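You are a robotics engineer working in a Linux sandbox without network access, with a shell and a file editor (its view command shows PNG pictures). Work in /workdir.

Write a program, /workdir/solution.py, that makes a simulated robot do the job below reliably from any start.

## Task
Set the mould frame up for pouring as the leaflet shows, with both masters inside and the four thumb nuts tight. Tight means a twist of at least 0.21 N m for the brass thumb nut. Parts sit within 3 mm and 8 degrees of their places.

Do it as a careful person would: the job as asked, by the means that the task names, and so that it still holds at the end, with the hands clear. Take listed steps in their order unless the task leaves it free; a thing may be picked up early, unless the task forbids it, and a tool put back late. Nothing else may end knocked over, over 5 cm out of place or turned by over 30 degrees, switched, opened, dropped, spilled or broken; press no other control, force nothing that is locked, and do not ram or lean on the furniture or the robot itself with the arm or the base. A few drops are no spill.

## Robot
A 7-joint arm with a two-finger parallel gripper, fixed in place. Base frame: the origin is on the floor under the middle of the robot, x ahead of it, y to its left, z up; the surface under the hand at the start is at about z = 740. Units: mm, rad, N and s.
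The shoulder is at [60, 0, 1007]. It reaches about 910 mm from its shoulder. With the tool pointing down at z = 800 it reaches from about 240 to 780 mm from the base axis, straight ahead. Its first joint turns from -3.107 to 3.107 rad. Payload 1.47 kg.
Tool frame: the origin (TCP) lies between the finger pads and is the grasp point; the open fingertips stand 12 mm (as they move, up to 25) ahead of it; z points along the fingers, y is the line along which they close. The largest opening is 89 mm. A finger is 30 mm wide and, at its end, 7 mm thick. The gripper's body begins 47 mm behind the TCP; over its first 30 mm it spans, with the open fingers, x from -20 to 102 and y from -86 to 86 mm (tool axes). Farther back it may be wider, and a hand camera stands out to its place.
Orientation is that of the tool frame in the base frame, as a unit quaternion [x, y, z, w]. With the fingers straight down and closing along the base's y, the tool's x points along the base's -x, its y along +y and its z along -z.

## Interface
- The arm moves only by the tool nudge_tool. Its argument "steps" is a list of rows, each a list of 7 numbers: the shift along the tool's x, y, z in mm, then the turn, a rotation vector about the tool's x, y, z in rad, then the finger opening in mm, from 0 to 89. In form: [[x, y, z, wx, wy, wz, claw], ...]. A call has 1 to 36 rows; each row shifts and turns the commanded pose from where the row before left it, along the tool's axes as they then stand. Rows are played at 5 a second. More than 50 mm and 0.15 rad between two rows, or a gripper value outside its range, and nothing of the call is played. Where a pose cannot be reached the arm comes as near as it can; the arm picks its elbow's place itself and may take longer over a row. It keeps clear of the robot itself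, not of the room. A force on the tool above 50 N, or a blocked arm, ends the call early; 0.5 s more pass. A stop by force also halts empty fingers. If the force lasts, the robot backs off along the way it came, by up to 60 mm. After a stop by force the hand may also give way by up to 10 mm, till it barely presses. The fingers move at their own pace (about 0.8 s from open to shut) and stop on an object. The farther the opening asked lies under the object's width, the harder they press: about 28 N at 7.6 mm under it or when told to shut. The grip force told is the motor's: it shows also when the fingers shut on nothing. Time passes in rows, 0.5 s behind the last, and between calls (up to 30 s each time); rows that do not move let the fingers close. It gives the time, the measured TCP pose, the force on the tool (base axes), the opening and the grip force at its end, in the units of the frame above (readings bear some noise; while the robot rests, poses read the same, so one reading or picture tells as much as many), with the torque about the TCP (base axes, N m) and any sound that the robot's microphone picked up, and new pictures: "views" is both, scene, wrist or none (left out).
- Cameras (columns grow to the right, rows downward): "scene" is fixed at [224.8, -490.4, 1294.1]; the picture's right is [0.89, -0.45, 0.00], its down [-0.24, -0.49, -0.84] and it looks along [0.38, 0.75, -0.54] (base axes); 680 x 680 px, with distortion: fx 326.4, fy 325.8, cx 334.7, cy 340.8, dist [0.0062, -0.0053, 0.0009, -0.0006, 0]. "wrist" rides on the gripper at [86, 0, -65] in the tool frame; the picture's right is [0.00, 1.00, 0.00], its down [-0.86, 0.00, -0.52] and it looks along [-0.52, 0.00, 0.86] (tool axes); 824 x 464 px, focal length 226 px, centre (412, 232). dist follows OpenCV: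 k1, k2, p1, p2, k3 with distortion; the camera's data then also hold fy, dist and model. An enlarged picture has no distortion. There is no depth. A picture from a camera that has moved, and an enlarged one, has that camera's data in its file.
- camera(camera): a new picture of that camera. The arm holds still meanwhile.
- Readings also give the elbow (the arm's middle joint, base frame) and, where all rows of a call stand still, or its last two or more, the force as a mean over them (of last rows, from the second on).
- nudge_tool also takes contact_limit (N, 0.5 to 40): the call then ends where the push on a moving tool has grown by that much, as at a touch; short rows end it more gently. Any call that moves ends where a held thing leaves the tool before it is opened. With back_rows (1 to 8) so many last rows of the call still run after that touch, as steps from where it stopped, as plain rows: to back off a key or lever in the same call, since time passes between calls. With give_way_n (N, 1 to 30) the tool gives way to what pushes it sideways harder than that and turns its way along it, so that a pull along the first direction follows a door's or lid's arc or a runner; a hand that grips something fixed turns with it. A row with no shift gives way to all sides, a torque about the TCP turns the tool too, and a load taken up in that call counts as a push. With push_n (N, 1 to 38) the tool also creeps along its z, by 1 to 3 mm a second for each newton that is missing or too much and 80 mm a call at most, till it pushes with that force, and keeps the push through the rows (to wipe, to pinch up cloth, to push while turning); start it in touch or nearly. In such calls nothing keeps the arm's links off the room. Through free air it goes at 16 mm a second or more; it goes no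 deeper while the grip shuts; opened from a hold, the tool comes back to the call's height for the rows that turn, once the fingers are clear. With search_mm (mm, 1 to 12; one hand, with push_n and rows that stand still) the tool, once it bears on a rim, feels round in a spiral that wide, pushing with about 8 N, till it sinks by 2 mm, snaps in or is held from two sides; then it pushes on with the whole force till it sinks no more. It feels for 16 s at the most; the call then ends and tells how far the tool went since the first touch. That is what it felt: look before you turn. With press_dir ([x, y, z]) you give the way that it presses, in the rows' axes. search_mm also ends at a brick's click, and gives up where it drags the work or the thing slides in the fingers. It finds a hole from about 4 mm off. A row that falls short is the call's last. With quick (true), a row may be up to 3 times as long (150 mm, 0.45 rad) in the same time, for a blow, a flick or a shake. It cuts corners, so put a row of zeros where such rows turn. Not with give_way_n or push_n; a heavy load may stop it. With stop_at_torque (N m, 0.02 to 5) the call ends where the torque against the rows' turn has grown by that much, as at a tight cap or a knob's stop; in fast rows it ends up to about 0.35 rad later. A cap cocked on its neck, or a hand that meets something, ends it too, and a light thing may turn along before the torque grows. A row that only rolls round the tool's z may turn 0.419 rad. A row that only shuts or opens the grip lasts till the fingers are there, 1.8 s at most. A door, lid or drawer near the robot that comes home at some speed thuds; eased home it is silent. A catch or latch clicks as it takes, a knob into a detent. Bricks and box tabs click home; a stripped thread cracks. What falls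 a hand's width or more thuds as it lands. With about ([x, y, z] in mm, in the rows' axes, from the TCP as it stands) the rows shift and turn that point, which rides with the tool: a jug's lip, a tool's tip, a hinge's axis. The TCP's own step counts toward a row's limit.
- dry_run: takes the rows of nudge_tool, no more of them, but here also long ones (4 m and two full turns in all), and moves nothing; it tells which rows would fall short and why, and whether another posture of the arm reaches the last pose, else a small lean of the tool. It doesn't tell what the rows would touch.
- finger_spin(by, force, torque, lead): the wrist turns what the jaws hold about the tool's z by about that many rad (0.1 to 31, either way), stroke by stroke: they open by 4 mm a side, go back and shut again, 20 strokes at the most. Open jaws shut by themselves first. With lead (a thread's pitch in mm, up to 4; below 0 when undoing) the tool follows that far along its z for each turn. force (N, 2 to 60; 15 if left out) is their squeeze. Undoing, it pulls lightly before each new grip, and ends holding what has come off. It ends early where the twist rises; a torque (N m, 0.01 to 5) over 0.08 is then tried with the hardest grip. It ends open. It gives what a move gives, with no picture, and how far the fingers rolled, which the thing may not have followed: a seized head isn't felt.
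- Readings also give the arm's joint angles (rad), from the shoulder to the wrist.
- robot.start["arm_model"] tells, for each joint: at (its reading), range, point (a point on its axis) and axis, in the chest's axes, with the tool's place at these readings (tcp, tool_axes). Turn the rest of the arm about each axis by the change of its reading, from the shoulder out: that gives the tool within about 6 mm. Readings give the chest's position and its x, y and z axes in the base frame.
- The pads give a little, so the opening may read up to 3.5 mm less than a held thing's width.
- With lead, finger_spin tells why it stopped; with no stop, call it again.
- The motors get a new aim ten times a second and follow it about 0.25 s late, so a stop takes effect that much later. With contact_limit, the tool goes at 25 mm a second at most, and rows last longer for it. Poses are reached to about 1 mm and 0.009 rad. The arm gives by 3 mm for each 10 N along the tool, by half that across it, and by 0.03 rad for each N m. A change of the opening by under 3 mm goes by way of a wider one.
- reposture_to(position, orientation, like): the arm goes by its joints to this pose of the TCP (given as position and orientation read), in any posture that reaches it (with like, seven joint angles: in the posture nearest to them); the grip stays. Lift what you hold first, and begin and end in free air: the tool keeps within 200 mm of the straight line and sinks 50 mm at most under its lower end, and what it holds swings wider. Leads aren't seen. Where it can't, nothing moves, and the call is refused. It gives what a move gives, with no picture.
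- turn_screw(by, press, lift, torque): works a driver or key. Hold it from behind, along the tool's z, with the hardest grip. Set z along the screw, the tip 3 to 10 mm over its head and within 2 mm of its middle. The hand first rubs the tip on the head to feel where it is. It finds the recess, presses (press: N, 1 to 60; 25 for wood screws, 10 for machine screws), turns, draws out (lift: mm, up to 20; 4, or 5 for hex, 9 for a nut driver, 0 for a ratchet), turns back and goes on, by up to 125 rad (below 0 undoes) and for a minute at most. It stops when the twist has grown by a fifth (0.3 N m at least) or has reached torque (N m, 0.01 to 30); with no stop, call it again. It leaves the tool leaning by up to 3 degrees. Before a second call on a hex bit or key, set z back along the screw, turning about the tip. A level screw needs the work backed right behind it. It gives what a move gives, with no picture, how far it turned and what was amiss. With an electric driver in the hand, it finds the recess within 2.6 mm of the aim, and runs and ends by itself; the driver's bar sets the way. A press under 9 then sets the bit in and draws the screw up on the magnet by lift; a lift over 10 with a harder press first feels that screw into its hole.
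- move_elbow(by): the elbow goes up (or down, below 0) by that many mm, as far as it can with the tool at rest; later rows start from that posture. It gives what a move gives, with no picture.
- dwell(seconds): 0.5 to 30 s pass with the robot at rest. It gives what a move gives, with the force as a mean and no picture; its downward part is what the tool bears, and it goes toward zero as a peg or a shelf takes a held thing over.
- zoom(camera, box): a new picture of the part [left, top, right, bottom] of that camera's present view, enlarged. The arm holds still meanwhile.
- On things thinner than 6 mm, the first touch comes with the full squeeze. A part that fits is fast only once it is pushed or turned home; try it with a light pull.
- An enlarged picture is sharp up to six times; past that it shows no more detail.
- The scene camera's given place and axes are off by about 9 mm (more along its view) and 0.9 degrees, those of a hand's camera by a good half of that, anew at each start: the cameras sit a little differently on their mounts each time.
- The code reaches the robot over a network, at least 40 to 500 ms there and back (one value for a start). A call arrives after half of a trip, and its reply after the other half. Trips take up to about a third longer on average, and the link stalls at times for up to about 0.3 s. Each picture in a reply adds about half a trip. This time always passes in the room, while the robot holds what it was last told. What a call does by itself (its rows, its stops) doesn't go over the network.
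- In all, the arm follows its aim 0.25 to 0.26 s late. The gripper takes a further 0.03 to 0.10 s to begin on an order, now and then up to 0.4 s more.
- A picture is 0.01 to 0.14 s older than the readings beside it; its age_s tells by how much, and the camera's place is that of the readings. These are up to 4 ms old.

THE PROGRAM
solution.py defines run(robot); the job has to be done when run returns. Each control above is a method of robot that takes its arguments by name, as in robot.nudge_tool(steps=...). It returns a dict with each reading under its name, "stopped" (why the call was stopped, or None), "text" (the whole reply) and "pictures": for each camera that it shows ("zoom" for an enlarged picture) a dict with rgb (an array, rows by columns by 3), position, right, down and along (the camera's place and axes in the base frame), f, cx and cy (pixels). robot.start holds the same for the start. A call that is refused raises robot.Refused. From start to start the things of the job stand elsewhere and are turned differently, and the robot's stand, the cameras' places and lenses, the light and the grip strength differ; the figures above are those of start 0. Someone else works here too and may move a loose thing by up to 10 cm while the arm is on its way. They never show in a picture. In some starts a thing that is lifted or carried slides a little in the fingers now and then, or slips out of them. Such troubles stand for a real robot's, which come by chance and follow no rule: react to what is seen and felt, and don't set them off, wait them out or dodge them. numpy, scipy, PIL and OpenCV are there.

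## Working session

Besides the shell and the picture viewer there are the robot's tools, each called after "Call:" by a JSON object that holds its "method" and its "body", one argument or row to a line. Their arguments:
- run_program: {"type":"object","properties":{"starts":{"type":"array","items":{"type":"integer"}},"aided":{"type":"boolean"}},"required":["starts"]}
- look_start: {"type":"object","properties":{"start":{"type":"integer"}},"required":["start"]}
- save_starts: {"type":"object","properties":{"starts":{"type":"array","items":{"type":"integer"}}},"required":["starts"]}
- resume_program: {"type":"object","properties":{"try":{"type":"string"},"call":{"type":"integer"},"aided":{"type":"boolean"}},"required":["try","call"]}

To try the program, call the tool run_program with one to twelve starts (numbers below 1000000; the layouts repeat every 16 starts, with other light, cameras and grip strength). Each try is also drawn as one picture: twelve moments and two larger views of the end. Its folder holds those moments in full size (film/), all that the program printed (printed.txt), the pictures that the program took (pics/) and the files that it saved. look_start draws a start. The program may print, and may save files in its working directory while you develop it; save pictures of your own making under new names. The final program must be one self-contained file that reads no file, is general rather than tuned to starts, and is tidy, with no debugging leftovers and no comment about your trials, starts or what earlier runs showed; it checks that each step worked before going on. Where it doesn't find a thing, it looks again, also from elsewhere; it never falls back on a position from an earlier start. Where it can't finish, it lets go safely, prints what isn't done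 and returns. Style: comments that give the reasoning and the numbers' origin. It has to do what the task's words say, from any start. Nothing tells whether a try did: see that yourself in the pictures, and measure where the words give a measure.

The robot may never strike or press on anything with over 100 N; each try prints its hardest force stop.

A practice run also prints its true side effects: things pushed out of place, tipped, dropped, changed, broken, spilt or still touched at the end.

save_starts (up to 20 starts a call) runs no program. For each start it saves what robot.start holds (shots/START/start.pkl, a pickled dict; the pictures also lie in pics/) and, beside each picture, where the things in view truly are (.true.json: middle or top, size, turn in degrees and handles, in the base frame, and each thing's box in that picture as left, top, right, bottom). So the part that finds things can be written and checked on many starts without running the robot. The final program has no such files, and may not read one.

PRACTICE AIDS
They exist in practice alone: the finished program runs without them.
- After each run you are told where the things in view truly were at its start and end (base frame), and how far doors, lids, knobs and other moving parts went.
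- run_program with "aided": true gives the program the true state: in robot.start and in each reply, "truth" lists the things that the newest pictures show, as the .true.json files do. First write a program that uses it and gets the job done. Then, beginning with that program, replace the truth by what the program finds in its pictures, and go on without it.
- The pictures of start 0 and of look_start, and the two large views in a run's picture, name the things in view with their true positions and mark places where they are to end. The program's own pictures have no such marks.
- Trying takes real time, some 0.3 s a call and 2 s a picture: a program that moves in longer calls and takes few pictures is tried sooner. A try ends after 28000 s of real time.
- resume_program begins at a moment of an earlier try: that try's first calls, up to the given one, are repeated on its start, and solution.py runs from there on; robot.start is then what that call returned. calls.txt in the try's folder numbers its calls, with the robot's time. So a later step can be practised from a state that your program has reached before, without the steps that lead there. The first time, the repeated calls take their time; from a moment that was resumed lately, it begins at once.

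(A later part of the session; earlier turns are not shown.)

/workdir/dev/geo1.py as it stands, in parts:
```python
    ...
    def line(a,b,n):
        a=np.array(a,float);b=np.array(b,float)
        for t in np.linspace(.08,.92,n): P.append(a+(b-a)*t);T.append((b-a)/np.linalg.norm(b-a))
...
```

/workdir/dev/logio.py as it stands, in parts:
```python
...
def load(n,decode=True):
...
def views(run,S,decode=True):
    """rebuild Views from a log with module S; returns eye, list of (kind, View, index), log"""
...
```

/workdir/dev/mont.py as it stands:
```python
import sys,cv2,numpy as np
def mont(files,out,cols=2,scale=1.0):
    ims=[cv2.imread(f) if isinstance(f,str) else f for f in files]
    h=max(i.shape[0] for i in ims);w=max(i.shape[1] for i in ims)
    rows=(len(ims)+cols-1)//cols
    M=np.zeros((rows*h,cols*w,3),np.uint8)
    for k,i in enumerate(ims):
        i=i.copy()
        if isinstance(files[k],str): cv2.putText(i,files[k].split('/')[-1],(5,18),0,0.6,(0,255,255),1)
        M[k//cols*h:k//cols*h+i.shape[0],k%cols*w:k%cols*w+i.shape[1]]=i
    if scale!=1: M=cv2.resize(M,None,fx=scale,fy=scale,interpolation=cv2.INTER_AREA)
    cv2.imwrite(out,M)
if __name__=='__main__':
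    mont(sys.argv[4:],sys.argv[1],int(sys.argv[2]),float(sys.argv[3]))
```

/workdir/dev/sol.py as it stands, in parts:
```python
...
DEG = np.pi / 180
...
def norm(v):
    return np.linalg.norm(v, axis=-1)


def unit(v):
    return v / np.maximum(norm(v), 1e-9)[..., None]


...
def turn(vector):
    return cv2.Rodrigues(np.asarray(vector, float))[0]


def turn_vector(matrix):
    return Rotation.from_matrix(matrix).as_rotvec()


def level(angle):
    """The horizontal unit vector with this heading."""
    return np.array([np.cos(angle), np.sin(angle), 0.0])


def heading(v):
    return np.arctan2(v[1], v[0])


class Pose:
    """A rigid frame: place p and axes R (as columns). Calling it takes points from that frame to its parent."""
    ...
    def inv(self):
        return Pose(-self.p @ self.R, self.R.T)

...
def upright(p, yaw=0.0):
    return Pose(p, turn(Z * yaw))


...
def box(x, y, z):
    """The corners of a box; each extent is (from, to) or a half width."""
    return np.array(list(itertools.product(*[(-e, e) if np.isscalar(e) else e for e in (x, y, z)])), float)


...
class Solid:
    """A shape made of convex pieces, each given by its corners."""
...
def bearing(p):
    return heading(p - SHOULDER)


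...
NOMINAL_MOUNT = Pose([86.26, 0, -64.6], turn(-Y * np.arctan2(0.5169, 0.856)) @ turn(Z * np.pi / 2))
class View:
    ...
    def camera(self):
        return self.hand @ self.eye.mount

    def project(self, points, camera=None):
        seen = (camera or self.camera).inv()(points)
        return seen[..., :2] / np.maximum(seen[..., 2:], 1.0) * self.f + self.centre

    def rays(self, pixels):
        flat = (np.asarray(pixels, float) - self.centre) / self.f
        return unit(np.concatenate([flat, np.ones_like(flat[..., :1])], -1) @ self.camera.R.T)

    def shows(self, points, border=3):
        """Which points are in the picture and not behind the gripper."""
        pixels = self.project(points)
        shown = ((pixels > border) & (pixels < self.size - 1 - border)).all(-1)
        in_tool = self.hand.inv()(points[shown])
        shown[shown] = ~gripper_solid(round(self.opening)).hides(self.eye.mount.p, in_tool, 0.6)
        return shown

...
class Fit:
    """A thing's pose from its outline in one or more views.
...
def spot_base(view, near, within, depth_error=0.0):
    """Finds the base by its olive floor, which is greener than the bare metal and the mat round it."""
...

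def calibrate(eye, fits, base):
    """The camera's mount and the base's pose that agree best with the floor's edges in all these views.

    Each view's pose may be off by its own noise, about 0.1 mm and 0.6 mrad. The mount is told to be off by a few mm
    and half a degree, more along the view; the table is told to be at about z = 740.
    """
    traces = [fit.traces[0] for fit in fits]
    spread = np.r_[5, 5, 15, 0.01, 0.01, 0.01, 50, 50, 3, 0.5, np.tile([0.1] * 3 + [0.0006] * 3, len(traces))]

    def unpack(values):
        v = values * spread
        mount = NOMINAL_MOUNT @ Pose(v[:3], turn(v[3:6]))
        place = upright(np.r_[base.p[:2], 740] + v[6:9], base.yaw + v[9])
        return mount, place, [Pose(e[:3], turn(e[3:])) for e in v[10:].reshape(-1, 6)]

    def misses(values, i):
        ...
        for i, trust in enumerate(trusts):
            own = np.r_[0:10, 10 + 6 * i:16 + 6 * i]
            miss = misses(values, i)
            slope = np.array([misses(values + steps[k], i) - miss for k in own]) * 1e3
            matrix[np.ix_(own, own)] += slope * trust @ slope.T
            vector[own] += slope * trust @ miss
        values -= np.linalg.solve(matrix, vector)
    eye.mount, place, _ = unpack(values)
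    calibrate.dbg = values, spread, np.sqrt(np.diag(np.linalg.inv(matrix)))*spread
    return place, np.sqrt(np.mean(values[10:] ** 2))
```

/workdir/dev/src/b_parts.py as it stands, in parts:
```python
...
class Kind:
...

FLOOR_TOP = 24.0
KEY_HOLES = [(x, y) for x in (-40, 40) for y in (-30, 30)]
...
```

View /workdir/pics/m.png

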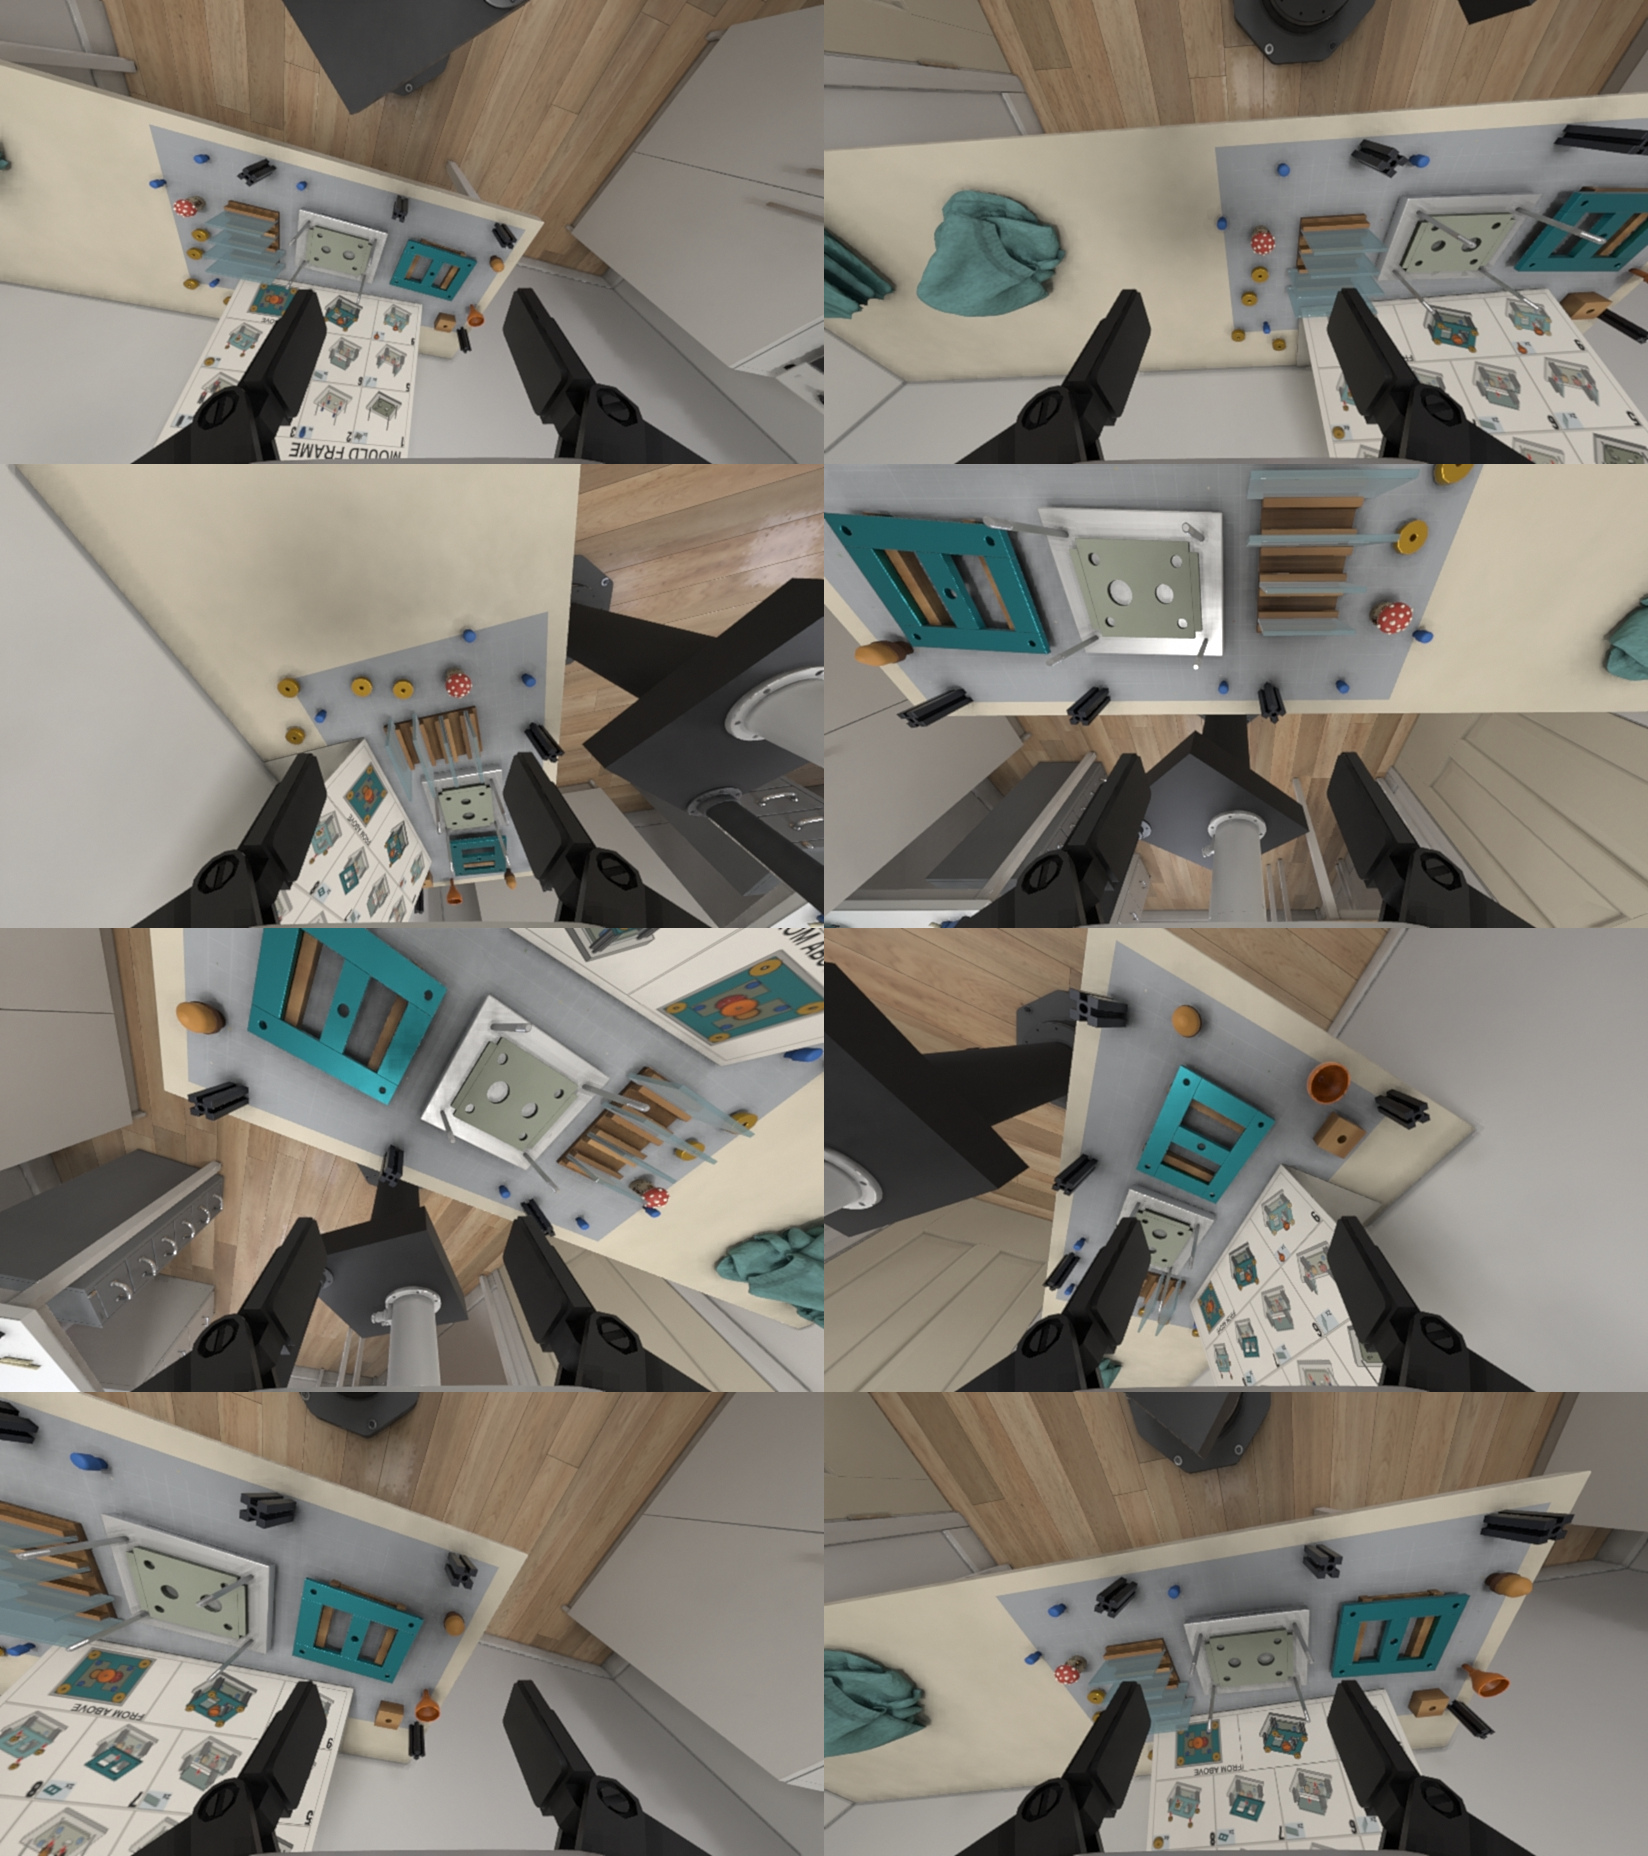

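```bash
cd /workdir && python3 dev/mont.py pics/m.png 3 0.75 $(ls runs/004_start0/pics/*zoom.png) && cat runs/004_start0/solution.py | tail -40; python3 -c "
import cv2,glob
for f in sorted(glob.glob('runs/004_start0/pics/*zoom.png')): print(f,cv2.imread(f).shape)"
```

```text
        n = int(max(1, np.ceil(np.linalg.norm(p - p0) / step), np.ceil(np.linalg.norm(w) / rstep)))
        out = []
        for i in range(n):
            Ri = R0 @ Rot.from_rotvec(w * i / n).as_matrix()
            out.append([*(Ri.T @ (p - p0) / n), *(w / n), claw])
        return [[float(v) for v in r] for r in out]
    def go(s, p, R=None, claw=None, step=45, rstep=0.14, **kw):
        rows = s.rows(p, R, claw, step, rstep)
        for i in range(0, len(rows), 36):
            s.last = s.r.nudge_tool(steps=rows[i:i+36], **kw)
            if s.last['stopped']:
                print('stopped', s.last['stopped']); s.sync(); return s.last
        s.p = np.array(p, float); s.R = s.R if R is None else R
        if claw is not None: s.claw = claw
        return s.last

def proj(pic, P):
    d = np.asarray(P, float) - pic['position']
    z = d @ pic['along']
    return np.stack([pic['cx'] + pic['f'] * (d @ pic['right']) / z, pic['cy'] + pic['f'] * (d @ pic['down']) / z], -1)

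def zoom_at(robot, pic, P, k):
    u, v = proj(pic, P)
    w, h = 824 / k, 464 / k
    l = float(np.clip(u - w / 2, 0, 824 - w)); t = float(np.clip(v - h / 2, 0, 464 - h))
    return robot.zoom(camera='wrist', box=[l, t, l + w, t + h])

def run(robot):
    a = Arm(robot)
    yaw = np.radians(20)
    u = np.array([np.cos(yaw), np.sin(yaw),0])
    R = down(yaw+np.pi)
    for name,P,z,k in [('base',[435,274,760],900,2),('post',[299,251,790],860,5),('toad',[262,209,762],860,3),('key',[384,116,751],840,6),('nuts',[480,40,745],850,2),('walls',[550,150,778],900,2),('plate',[300,409,758],900,2),('funnel',[345,540,770],900,2.5)]:
        P=np.array(P,float)
        for off in (86,-40):
            r = a.go([*(P+u*off)[:2], z], R, views='wrist')
            r2 = zoom_at(robot, r['pictures']['wrist'], P, k)
            print(name, off, r2['text'], r['position'], a.p.round(1), [t['name'] for t in r2.get('truth',[])])
            for t in r2.get('truth',[])+r.get('truth',[]):
                if not any(w in t['name'] for w in ('key','post','wall','master','base','plate')): print('   ',t)
runs/004_start0/pics/002_zoom.png (464, 824, 3)
runs/004_start0/pics/004_zoom.png (464, 824, 3)
runs/004_start0/pics/006_zoom.png (464, 824, 3)
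runs/004_start0/pics/009_zoom.png (464, 824, 3)
runs/004_start0/pics/011_zoom.png (464, 824, 3)
runs/004_start0/pics/013_zoom.png (464, 824, 3)
runs/004_start0/pics/016_zoom.png (464, 824, 3)
runs/004_start0/pics/018_zoom.png (464, 824, 3)
runs/004_start0/pics/020_zoom.png (464, 824, 3)
runs/004_start0/pics/022_zoom.png (464, 824, 3)
runs/004_start0/pics/025_zoom.png (464, 824, 3)
runs/004_start0/pics/027_zoom.png (464, 824, 3)
runs/004_start0/pics/030_zoom.png (464, 824, 3)
runs/004_start0/pics/032_zoom.png (464, 824, 3)
runs/004_start0/pics/035_zoom.png (464, 824, 3)
runs/004_start0/pics/037_zoom.png (464, 824, 3)
```

View /workdir/pics/m.png

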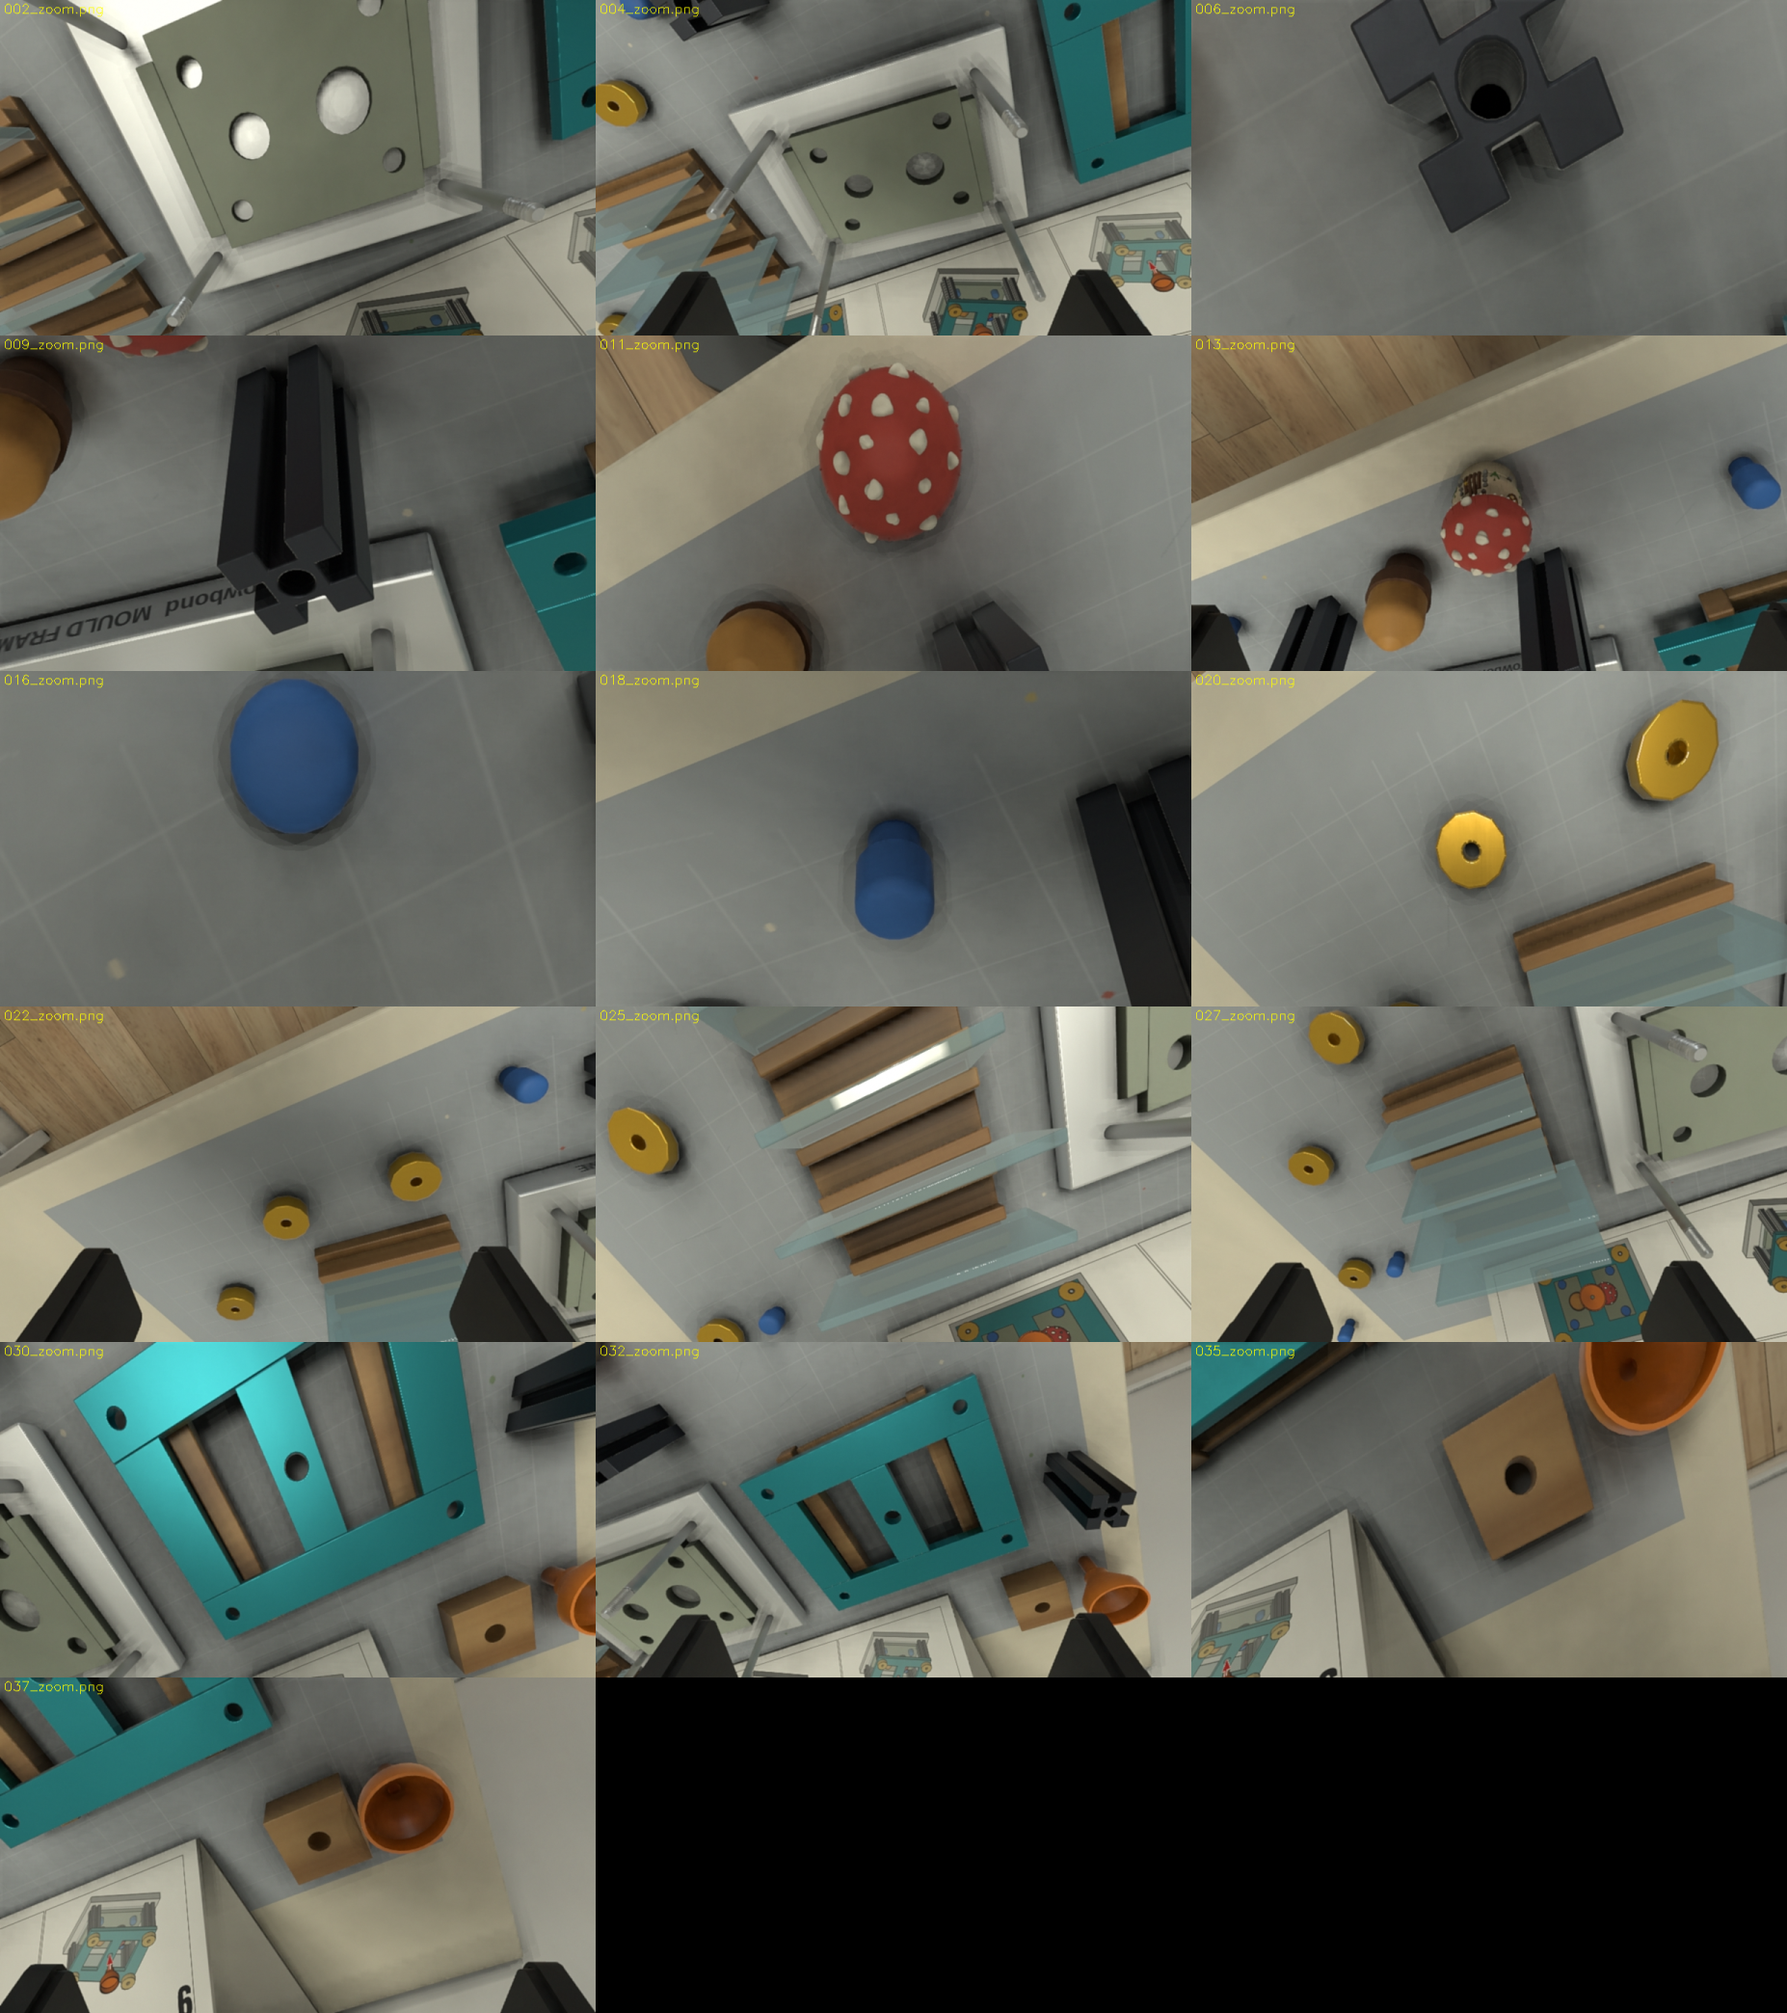

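```bash
cd /workdir/dev && cat > o_leaf.py <<'E'
from logio import *
from mont import mont
import sol as S,pickle,itertools
cal=pickle.load(open('cal8.pkl','rb'))
sift=cv2.SIFT_create(contrastThreshold=0.02);ims=[]
for s in (1,4,7,12,14):
    eye,V,L=views(f'8_{s}',S);c=cal[s];eye.mount=S.Pose(c[0],c[1]);base=S.upright(c[2],c[3])
    W=[v for v in V if v.kind=='wrist']
    F=[sift.detectAndCompute(cv2.resize(cv2.cvtColor(v.rgb,cv2.COLOR_RGB2GRAY),None,fx=1,fy=1),v.open_part) for v in W]
    P=[]
    for i,j in itertools.combinations(range(len(W)),2):
        m=cv2.BFMatcher().knnMatch(F[i][1],F[j][1],k=2);m=[a for a,b in m if a.distance<0.75*b.distance]
        if not m: continue
        a=np.array([F[i][0][x.queryIdx].pt for x in m]);b=np.array([F[j][0][x.trainIdx].pt for x in m])
        ra,rb=W[i].rays(a),W[j].rays(b);pa,pb=W[i].camera.p,W[j].camera.p
        n=np.cross(ra,rb);nn=(n*n).sum(1)
        ta=(np.cross(pb-pa,rb)*n).sum(1)/nn;tb=(np.cross(pb-pa,ra)*n).sum(1)/nn
        A,B=pa+ra*ta[:,None],pb+rb*tb[:,None]
        ok=(S.norm(A-B)<1.5)&(nn>0.04)&(ta>0)
        P+=list(((A+B)/2)[ok])
    P=np.array(P);Q=P[(P[:,2]>770)&(S.norm(P-base.p)<450)]
    rng=np.random.default_rng(0);best=None
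    for _ in range(3000):
        t=Q[rng.choice(len(Q),3,replace=False)];n=S.unit(np.cross(t[1]-t[0],t[2]-t[0]));n*=np.sign(n[2])
        if not 0.2<n[2]<0.95: continue
        k=abs((Q-t[0])@n)<2
        if best is None or k.sum()>best.sum(): best=k
    I=Q[best];m=I.mean(0);n=np.linalg.svd(I-m)[2][2];n*=np.sign(n[2])
    fw=S.unit(-n*[1,1,0]);lf=np.cross(S.Z,fw);up=np.cross(n,-lf);up*=np.sign(up[2])
    foot=m-up*(m[2]-740)/up[2];foot+=lf*((base.p-foot)@lf)
    print(s,len(I),'heading',round(S.heading(fw)/S.DEG,1),'slope',round(np.arccos(n[2])/S.DEG,1),'foot from base',((foot-base.p)@fw).round(1),'foot along',(foot@fw).round(1),(base.p@lf).round(1),'base yaw',round(base.yaw/S.DEG,1))
    u=np.arange(-250,250);w=np.arange(380,-20,-1)
    G=foot-u[None,:,None]*lf+w[:,None,None]*up
    st=[]
    for v in W:
        px=v.project(G).astype(np.float32);ok=cv2.remap(v.open_part,px[...,0],px[...,1],0)>0
        ok&=v.camera.inv()(G)[...,2]>10
        im=cv2.remap(v.rgb,px[...,0],px[...,1],1).astype(float);im[~ok]=np.nan;st.append(im)
    im=np.nan_to_num(np.nanmedian(st,0)).astype(np.uint8)[:,:,::-1].copy()
    for x in range(0,500,50): cv2.line(im,(x,0),(x,8),(0,0,255));
    for y in range(30,400,50): cv2.line(im,(0,y),(8,y),(0,0,255))
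    ims.append(im)
mont(ims,'../pics/m.png',3)
E
OMP_NUM_THREADS=1 timeout 500 python3 o_leaf.py 2>&1 | grep -v Warn
```

```text
  im=np.nan_to_num(np.nanmedian(st,0)).astype(np.uint8)[:,:,::-1].copy()
1 1425 heading 45.1 slope 60.0 foot from base 90.2 foot along 597.6 -30.4 base yaw -50.7
4 1876 heading -0.1 slope 59.9 foot from base 90.1 foot along 548.0 -41.9 base yaw -88.3
7 2201 heading 47.5 slope 60.0 foot from base 121.9 foot along 644.9 33.7 base yaw -46.7
12 1819 heading 45.1 slope 59.8 foot from base 100.1 foot along 647.7 -13.5 base yaw -135.9
14 1056 heading 44.3 slope 59.8 foot from base 95.2 foot along 696.9 -69.3 base yaw -50.2
```

View /workdir/pics/m.png

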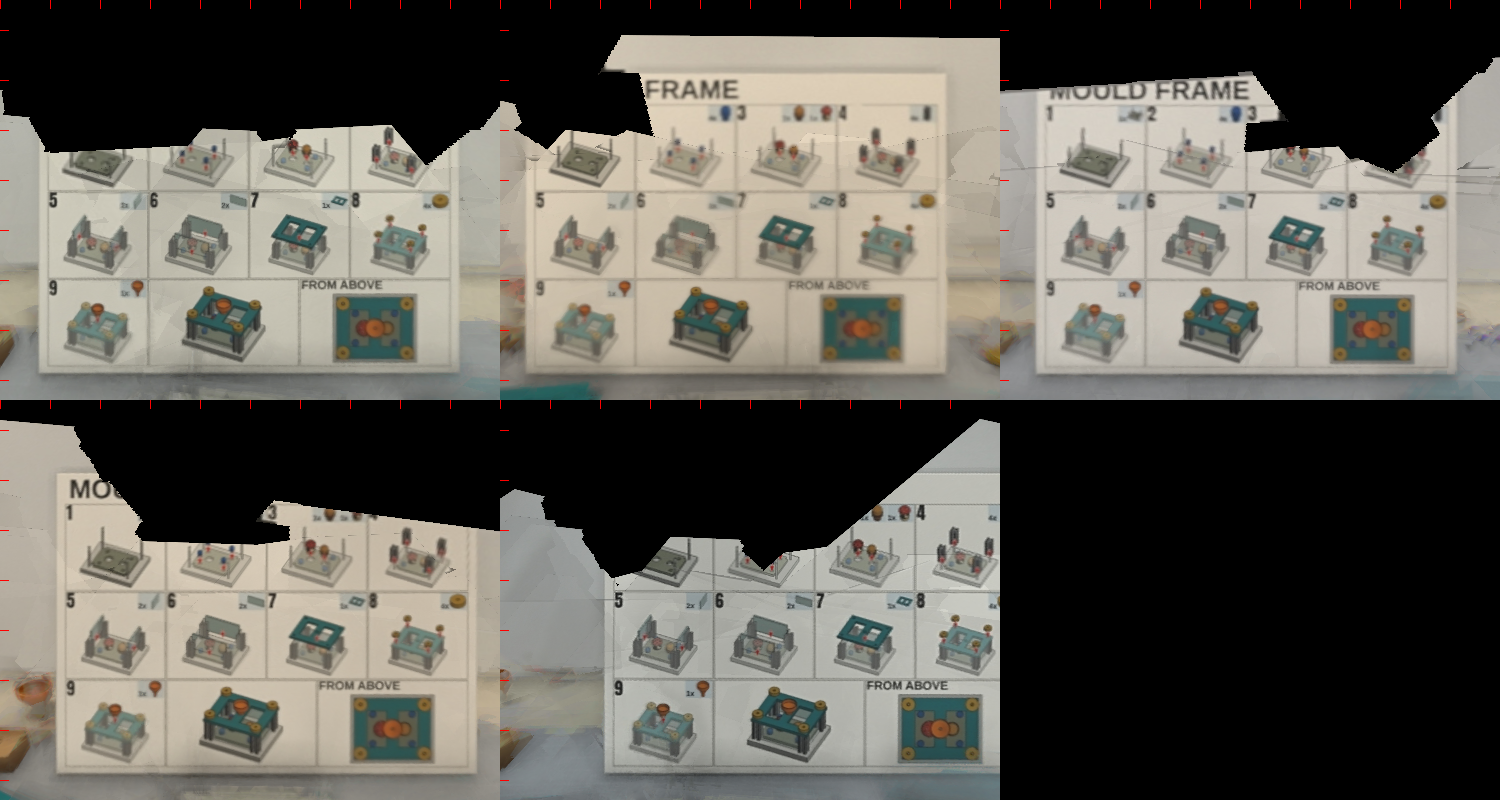

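```bash
cd /workdir/dev
cat > o_top.py <<'E'
from logio import *
from mont import mont
import sol as S,pickle,itertools,warnings
warnings.simplefilter('ignore')
cal=pickle.load(open('cal8.pkl','rb'));ims=[]
for s,h,d,c0 in ((1,45.1,90.2,0),(4,-0.1,90.1,14),(7,47.5,121.9,4),(12,45.1,100.1,-17),(14,44.3,95.2,-65)):
    eye,V,L=views(f'8_{s}',S);c=cal[s];eye.mount=S.Pose(c[0],c[1]);base=S.upright(c[2],c[3])
    W=[V[0]]+V[17:]
    fw=S.level(h*S.DEG);lf=np.cross(S.Z,fw);foot=base.p+fw*d+lf*c0;foot[2]=740
    u=np.arange(-560,560,1.6);w=np.arange(260,-380,-1.6)
    G=foot-u[None,:,None]*lf+w[:,None,None]*fw
    st=[]
    for v in W:
        px=v.project(G).astype(np.float32);ok=cv2.remap(v.open_part,px[...,0],px[...,1],0)>0
        ok&=v.camera.inv()(G)[...,2]>10
        im=cv2.remap(v.rgb,px[...,0],px[...,1],1).astype(float);im[~ok]=np.nan;st.append(im)
    im=np.nan_to_num(np.nanmedian(st,0)).astype(np.uint8)[:,:,::-1].copy()
    q=lambda a,b:(int((a+560)/1.6),int((260-b)/1.6))
    cv2.rectangle(im,q(-210,0),q(210,154),(0,0,255))
    for a in range(-500,501,100):
        for b in range(-300,201,100): cv2.circle(im,q(a,b),1,(0,255,0),-1)
    ims.append(im)
mont(ims,'../pics/m.png',2)
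E
OMP_NUM_THREADS=1 timeout 500 python3 o_top.py 2>&1 | grep -v Warn
```

```text
(no output)
```

View /workdir/pics/m.png

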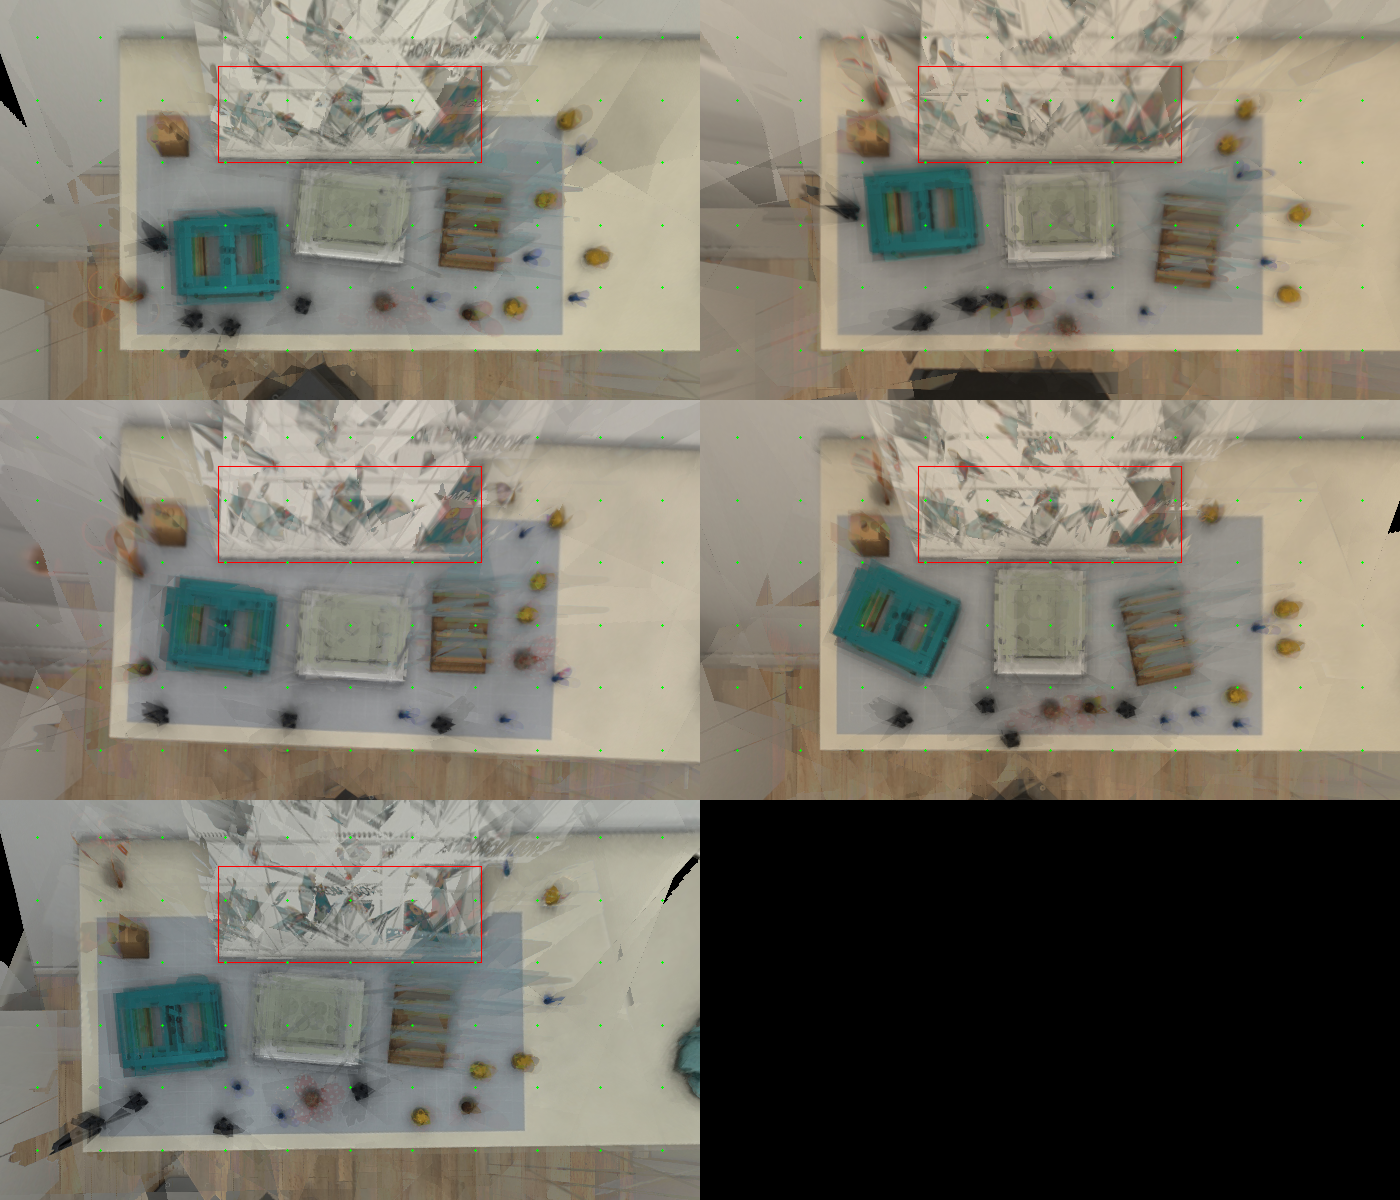

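```bash
cd /workdir/dev
python3 - <<'E'
import re
s=open('src/f_find.py').read()
s=s.replace('''def calibrate(eye, fits, base):''','''def calibrate(eye, fits):''')
s=s.replace('''    traces = [fit.traces[0] for fit in fits]
    spread = np.r_[5, 5, 15, 0.01, 0.01, 0.01, 50, 50, 3, 0.5,''','''    base, traces = fits[-1].pose, [fit.traces[0] for fit in fits]
    spread = np.r_[5, 5, 15, 0.01, 0.01, 0.01, 50, 50, 2, 0.5,''')
s=s.replace('''    calibrate.dbg = values, spread, np.sqrt(np.diag(np.linalg.inv(matrix)))*spread
''','')
s+='''def crossings(view_a, pixels_a, view_b, pixels_b):
    """Where the rays through matched pixels of two views meet, for the pairs that do meet at a good angle."""
    a, b, between = view_a.rays(pixels_a), view_b.rays(pixels_b), view_b.camera.p - view_a.camera.p
    across = np.cross(a, b)
    sine = np.maximum(norm(across), 1e-6)
    depth = (np.cross(between, b) * across).sum(1) / sine ** 2
    return (view_a.camera.p + a * depth[:, None])[(abs(across @ between) < 1.5 * sine) & (sine > 0.15) & (depth > 0)]


def spot_leaflet(views):
    """The leaflet's stand (origin mid-foot, x toward its back), from the sloping plane that its print lies in."""
    sift = cv2.SIFT_create(contrastThreshold=0.02)
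    marks = [(view, *sift.detectAndCompute(cv2.cvtColor(view.rgb, cv2.COLOR_RGB2GRAY), view.open_part))
             for view in views]
    points = [np.zeros((0, 3))]
    for (a, spots_a, looks_a), (b, spots_b, looks_b) in itertools.combinations(marks, 2):
        if min(len(spots_a), len(spots_b)) > 2:
            pairs = [best for best, second in cv2.BFMatcher().knnMatch(looks_a, looks_b, k=2)
                     if best.distance < 0.75 * second.distance]
            if pairs:
                points.append(crossings(a, [spots_a[m.queryIdx].pt for m in pairs],
                                        b, [spots_b[m.trainIdx].pt for m in pairs]))
    points = np.concatenate(points)
    points = points[(points[:, 2] > TABLE + 30) & (points[:, 2] < TABLE + 280)]
    if len(points) < 40:
        return None
    # For the right heading all printed points lead down the slope to one foot line.
    yaws = np.arange(-180, 180, 0.5) * DEG
    feet = np.array([level(yaw) for yaw in yaws]) @ points.T - (points[:, 2] - TABLE) / np.tan(LEAFLET_SLOPE)
    counts = np.array([np.histogram(row, 500, (0, 1500))[0] for row in feet])
    row, column = np.unravel_index((counts[:, 1:] + counts[:, :-1]).argmax(), (len(yaws), 499))
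    printed = abs(feet[row] - 3 * (column + 1)) < 4
    if printed.sum() < 40:
        return None
    side = np.percentile(points[printed] @ level(yaws[row] + np.pi / 2), (1, 99)).mean()
    guess = upright(Z * TABLE, yaws[row]) @ Pose((np.median(feet[row, printed]), side, 0))
    board = Pose(R=turn(-Y * LEAFLET_SLOPE))
    fit = Fit(LEAFLET_BOARD, views, guess @ board, (1, 15, 0, 0, 0, 0.005), guess.R)
    print('leaf', printed.sum(), fit.quality, (guess.inv() @ fit.pose).p)
    return fit.pose @ board.inv()


def paper_colour(views, leaflet):
    """The colour of the leaflet's white paper, which takes up most of its area."""
    board = leaflet @ Pose(R=turn(-Y * LEAFLET_SLOPE))
    points = board([(x, y, 0) for x in range(20, 200, 9) for y in range(-190, 190, 9)])
    colours = [view.colours(view.project(points[None]))[0, view.shows(points)] for view in views]
    return np.percentile(np.concatenate(colours), 60, axis=0)


'''
s=s.replace("np.r_[base.p[:2], 740]","np.r_[base.p[:2], TABLE]")
open('src/f_find.py','w').write(s)
s=open('src/b_parts.py').read()
s=s.replace("FLOOR_TOP = 24.0","TABLE = 740.0\nFLOOR_TOP = 24.0")
s+='''LEAFLET_SLOPE = 60 * DEG
LEAFLET_BOARD = Kind("leaflet", Solid(box((7, 307), 210, (-3, 0))), None,
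                     rim=rim(0, 0, [[(7, -210), (307, -210), (307, 210), (7, 210)]], spacing=10))

'''
open('src/b_parts.py','w').write(s)
E
cat src/*.py > sol.py
cat > o_cal.py <<'E'
from logio import *
import sol as S,time,sys,pickle
out={}
for s in (1,4,7,12,14,15):
    eye,V,L=views(f'8_{s}',S);t=time.time()
    tb=[t for t in L[0][2]['truth'] if 'base' in t['name']][0]
    v=V[0];near=S.SHOULDER+S.level(S.bearing(v.tool.p))*420;near[2]=740
    f=S.spot_base(v,near,400,12);print(s,tb['centre'],tb['yaw'],f.pose.p,round(f.pose.yaw/S.DEG,1),round(f.quality,2),round(f.seen,2),round(time.time()-t,1))
    base=S.upright([*f.pose.p[:2],740],f.pose.yaw);fits=[]
    for v in V[2:17:2]:
        f=S.spot_base(v,base.p,25,12 if len(fits)<1 else 3);fits.append(f)
        base,r=S.calibrate(eye,fits)
    m=S.NOMINAL_MOUNT.inv()@eye.mount
    print('  ',base.p,round(base.yaw/S.DEG,2),r.round(2),m.p,S.turn_vector(m.R)*1e3,[round(f.quality,2) for f in fits],round(time.time()-t,1))
    W=[V[i] for i in (0,1,3,15)];t=time.time()
    lf=S.spot_leaflet(W);print('  ',lf.inv()(base.p),lf.yaw/S.DEG,S.paper_colour(W,lf),round(time.time()-t,1))
    out[s]=(eye.mount.p,eye.mount.R,base.p,base.yaw,lf.p,lf.yaw,200/S.paper_colour(W,lf))
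pickle.dump(out,open('cal8.pkl','wb'))
E
OMP_NUM_THREADS=1 timeout 500 python3 o_cal.py
```

```text
1 [380.0, 338.0, 788.0] -51.0 [359.85 339.19 750.1 ] -50.8 0.83 1.0 0.1
   [379.81 337.78 740.87] -50.72 0.57 [ -4.5    4.11 -11.31] [-0.87 -8.65 -1.88] [0.97, 0.95, 0.97, 0.95, 0.97, 0.98, 0.98, 0.96] 0.9
leaf 78 0.9887218045112782 [ -0.47 -12.14   0.  ]
   [-90.36  -1.35   0.87] 45.104308058075326 [174.49 171.97 159.26] 0.3
4 [458.0, -43.0, 788.0] -88.0 [442.55 -43.22 757.06] -89.9 0.84 1.0 0.1
   [457.77 -42.68 740.49] -88.32 0.65 [-1.1   1.26  9.81] [-12.89   1.3   -6.6 ] [0.93, 0.83, 0.91, 0.95, 0.91, 0.96, 0.87, 0.97] 0.8
leaf 329 0.9836065573770492 [ -0.75 -21.1    0.  ]
   [-89.59 -14.95   0.49] -0.13920315363011787 [177.58 166.82 148.57] 0.3
7 [329.0, 408.0, 788.0] -47.0 [323.64 407.3  758.21] -45.1 0.87 1.0 0.1
   [328.77 408.12 740.1 ] -46.69 0.68 [-2.04 -2.08  0.5 ] [9.46 4.77 2.39] [0.94, 0.96, 0.9, 0.89, 0.98, 0.97, 0.96, 0.88] 0.8
leaf 262 0.9823943661971831 [-0.96 -7.77  0.  ]
   [-121.1    -3.76    0.1 ] 47.51142256337022 [190.21 184.64 175.16] 0.3
12 [396.0, 378.0, 788.0] -136.0 [390.45 369.68 757.82] -135.9 0.82 1.0 0.1
   [396.09 378.37 740.42] -135.88 0.83 [ 1.26 -2.57 -9.28] [-1.48 -5.69  0.31] [0.95, 0.96, 0.97, 0.96, 0.98, 0.98, 1.0, 0.97] 0.8
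leaf 174 0.9859154929577465 [-0.54 36.77  0.  ]
   [-99.87  16.37   0.42] 45.115967859760225 [185.25 175.36 158.36] 0.4
14 [479.0, 371.0, 788.0] -50.0 [470.73 368.59 745.92] -49.9 0.92 1.0 0.1
   [478.97 370.71 740.4 ] -50.22 0.74 [-0.07  3.41 -1.26] [-4.43 -4.78  2.51] [0.95, 0.97, 0.95, 0.97, 0.99, 0.99, 1.0, 0.97] 0.8
leaf 78 0.97165991902834 [-0.59 15.55  0.  ]
   [-95.16  64.     0.4 ] 44.29005947901711 [157.69 159.61 152.95] 0.3
15 [479.0, 27.0, 788.0] -83.0 [474.36  24.9  756.08] 96.2 0.81 1.0 0.1
   [478.97  27.37 740.46] -83.01 0.62 [0.29 0.12 2.17] [ 6.8   9.53 -6.12] [0.96, 0.94, 0.94, 0.89, 0.95, 0.98, 0.95, 0.85] 0.9
leaf 348 0.9866666666666667 [-0.52  9.53  0.  ]
   [-118.4     5.35    0.46] 0.004111365328721789 [156.07 153.06 147.91] 0.4
```

```bash
cd /workdir && grep -h "nut\|cone" runs/004_start0/printed.txt | grep "centre" | sort | uniq | cut -c1-260 | head -12; python3 -c "
import pickle,json,glob
for t in json.load(open(glob.glob('shots/0/pics/*scene*.true.json')[0])): print(t)
" | cut -c1-200
```

```text
time_s
things
```

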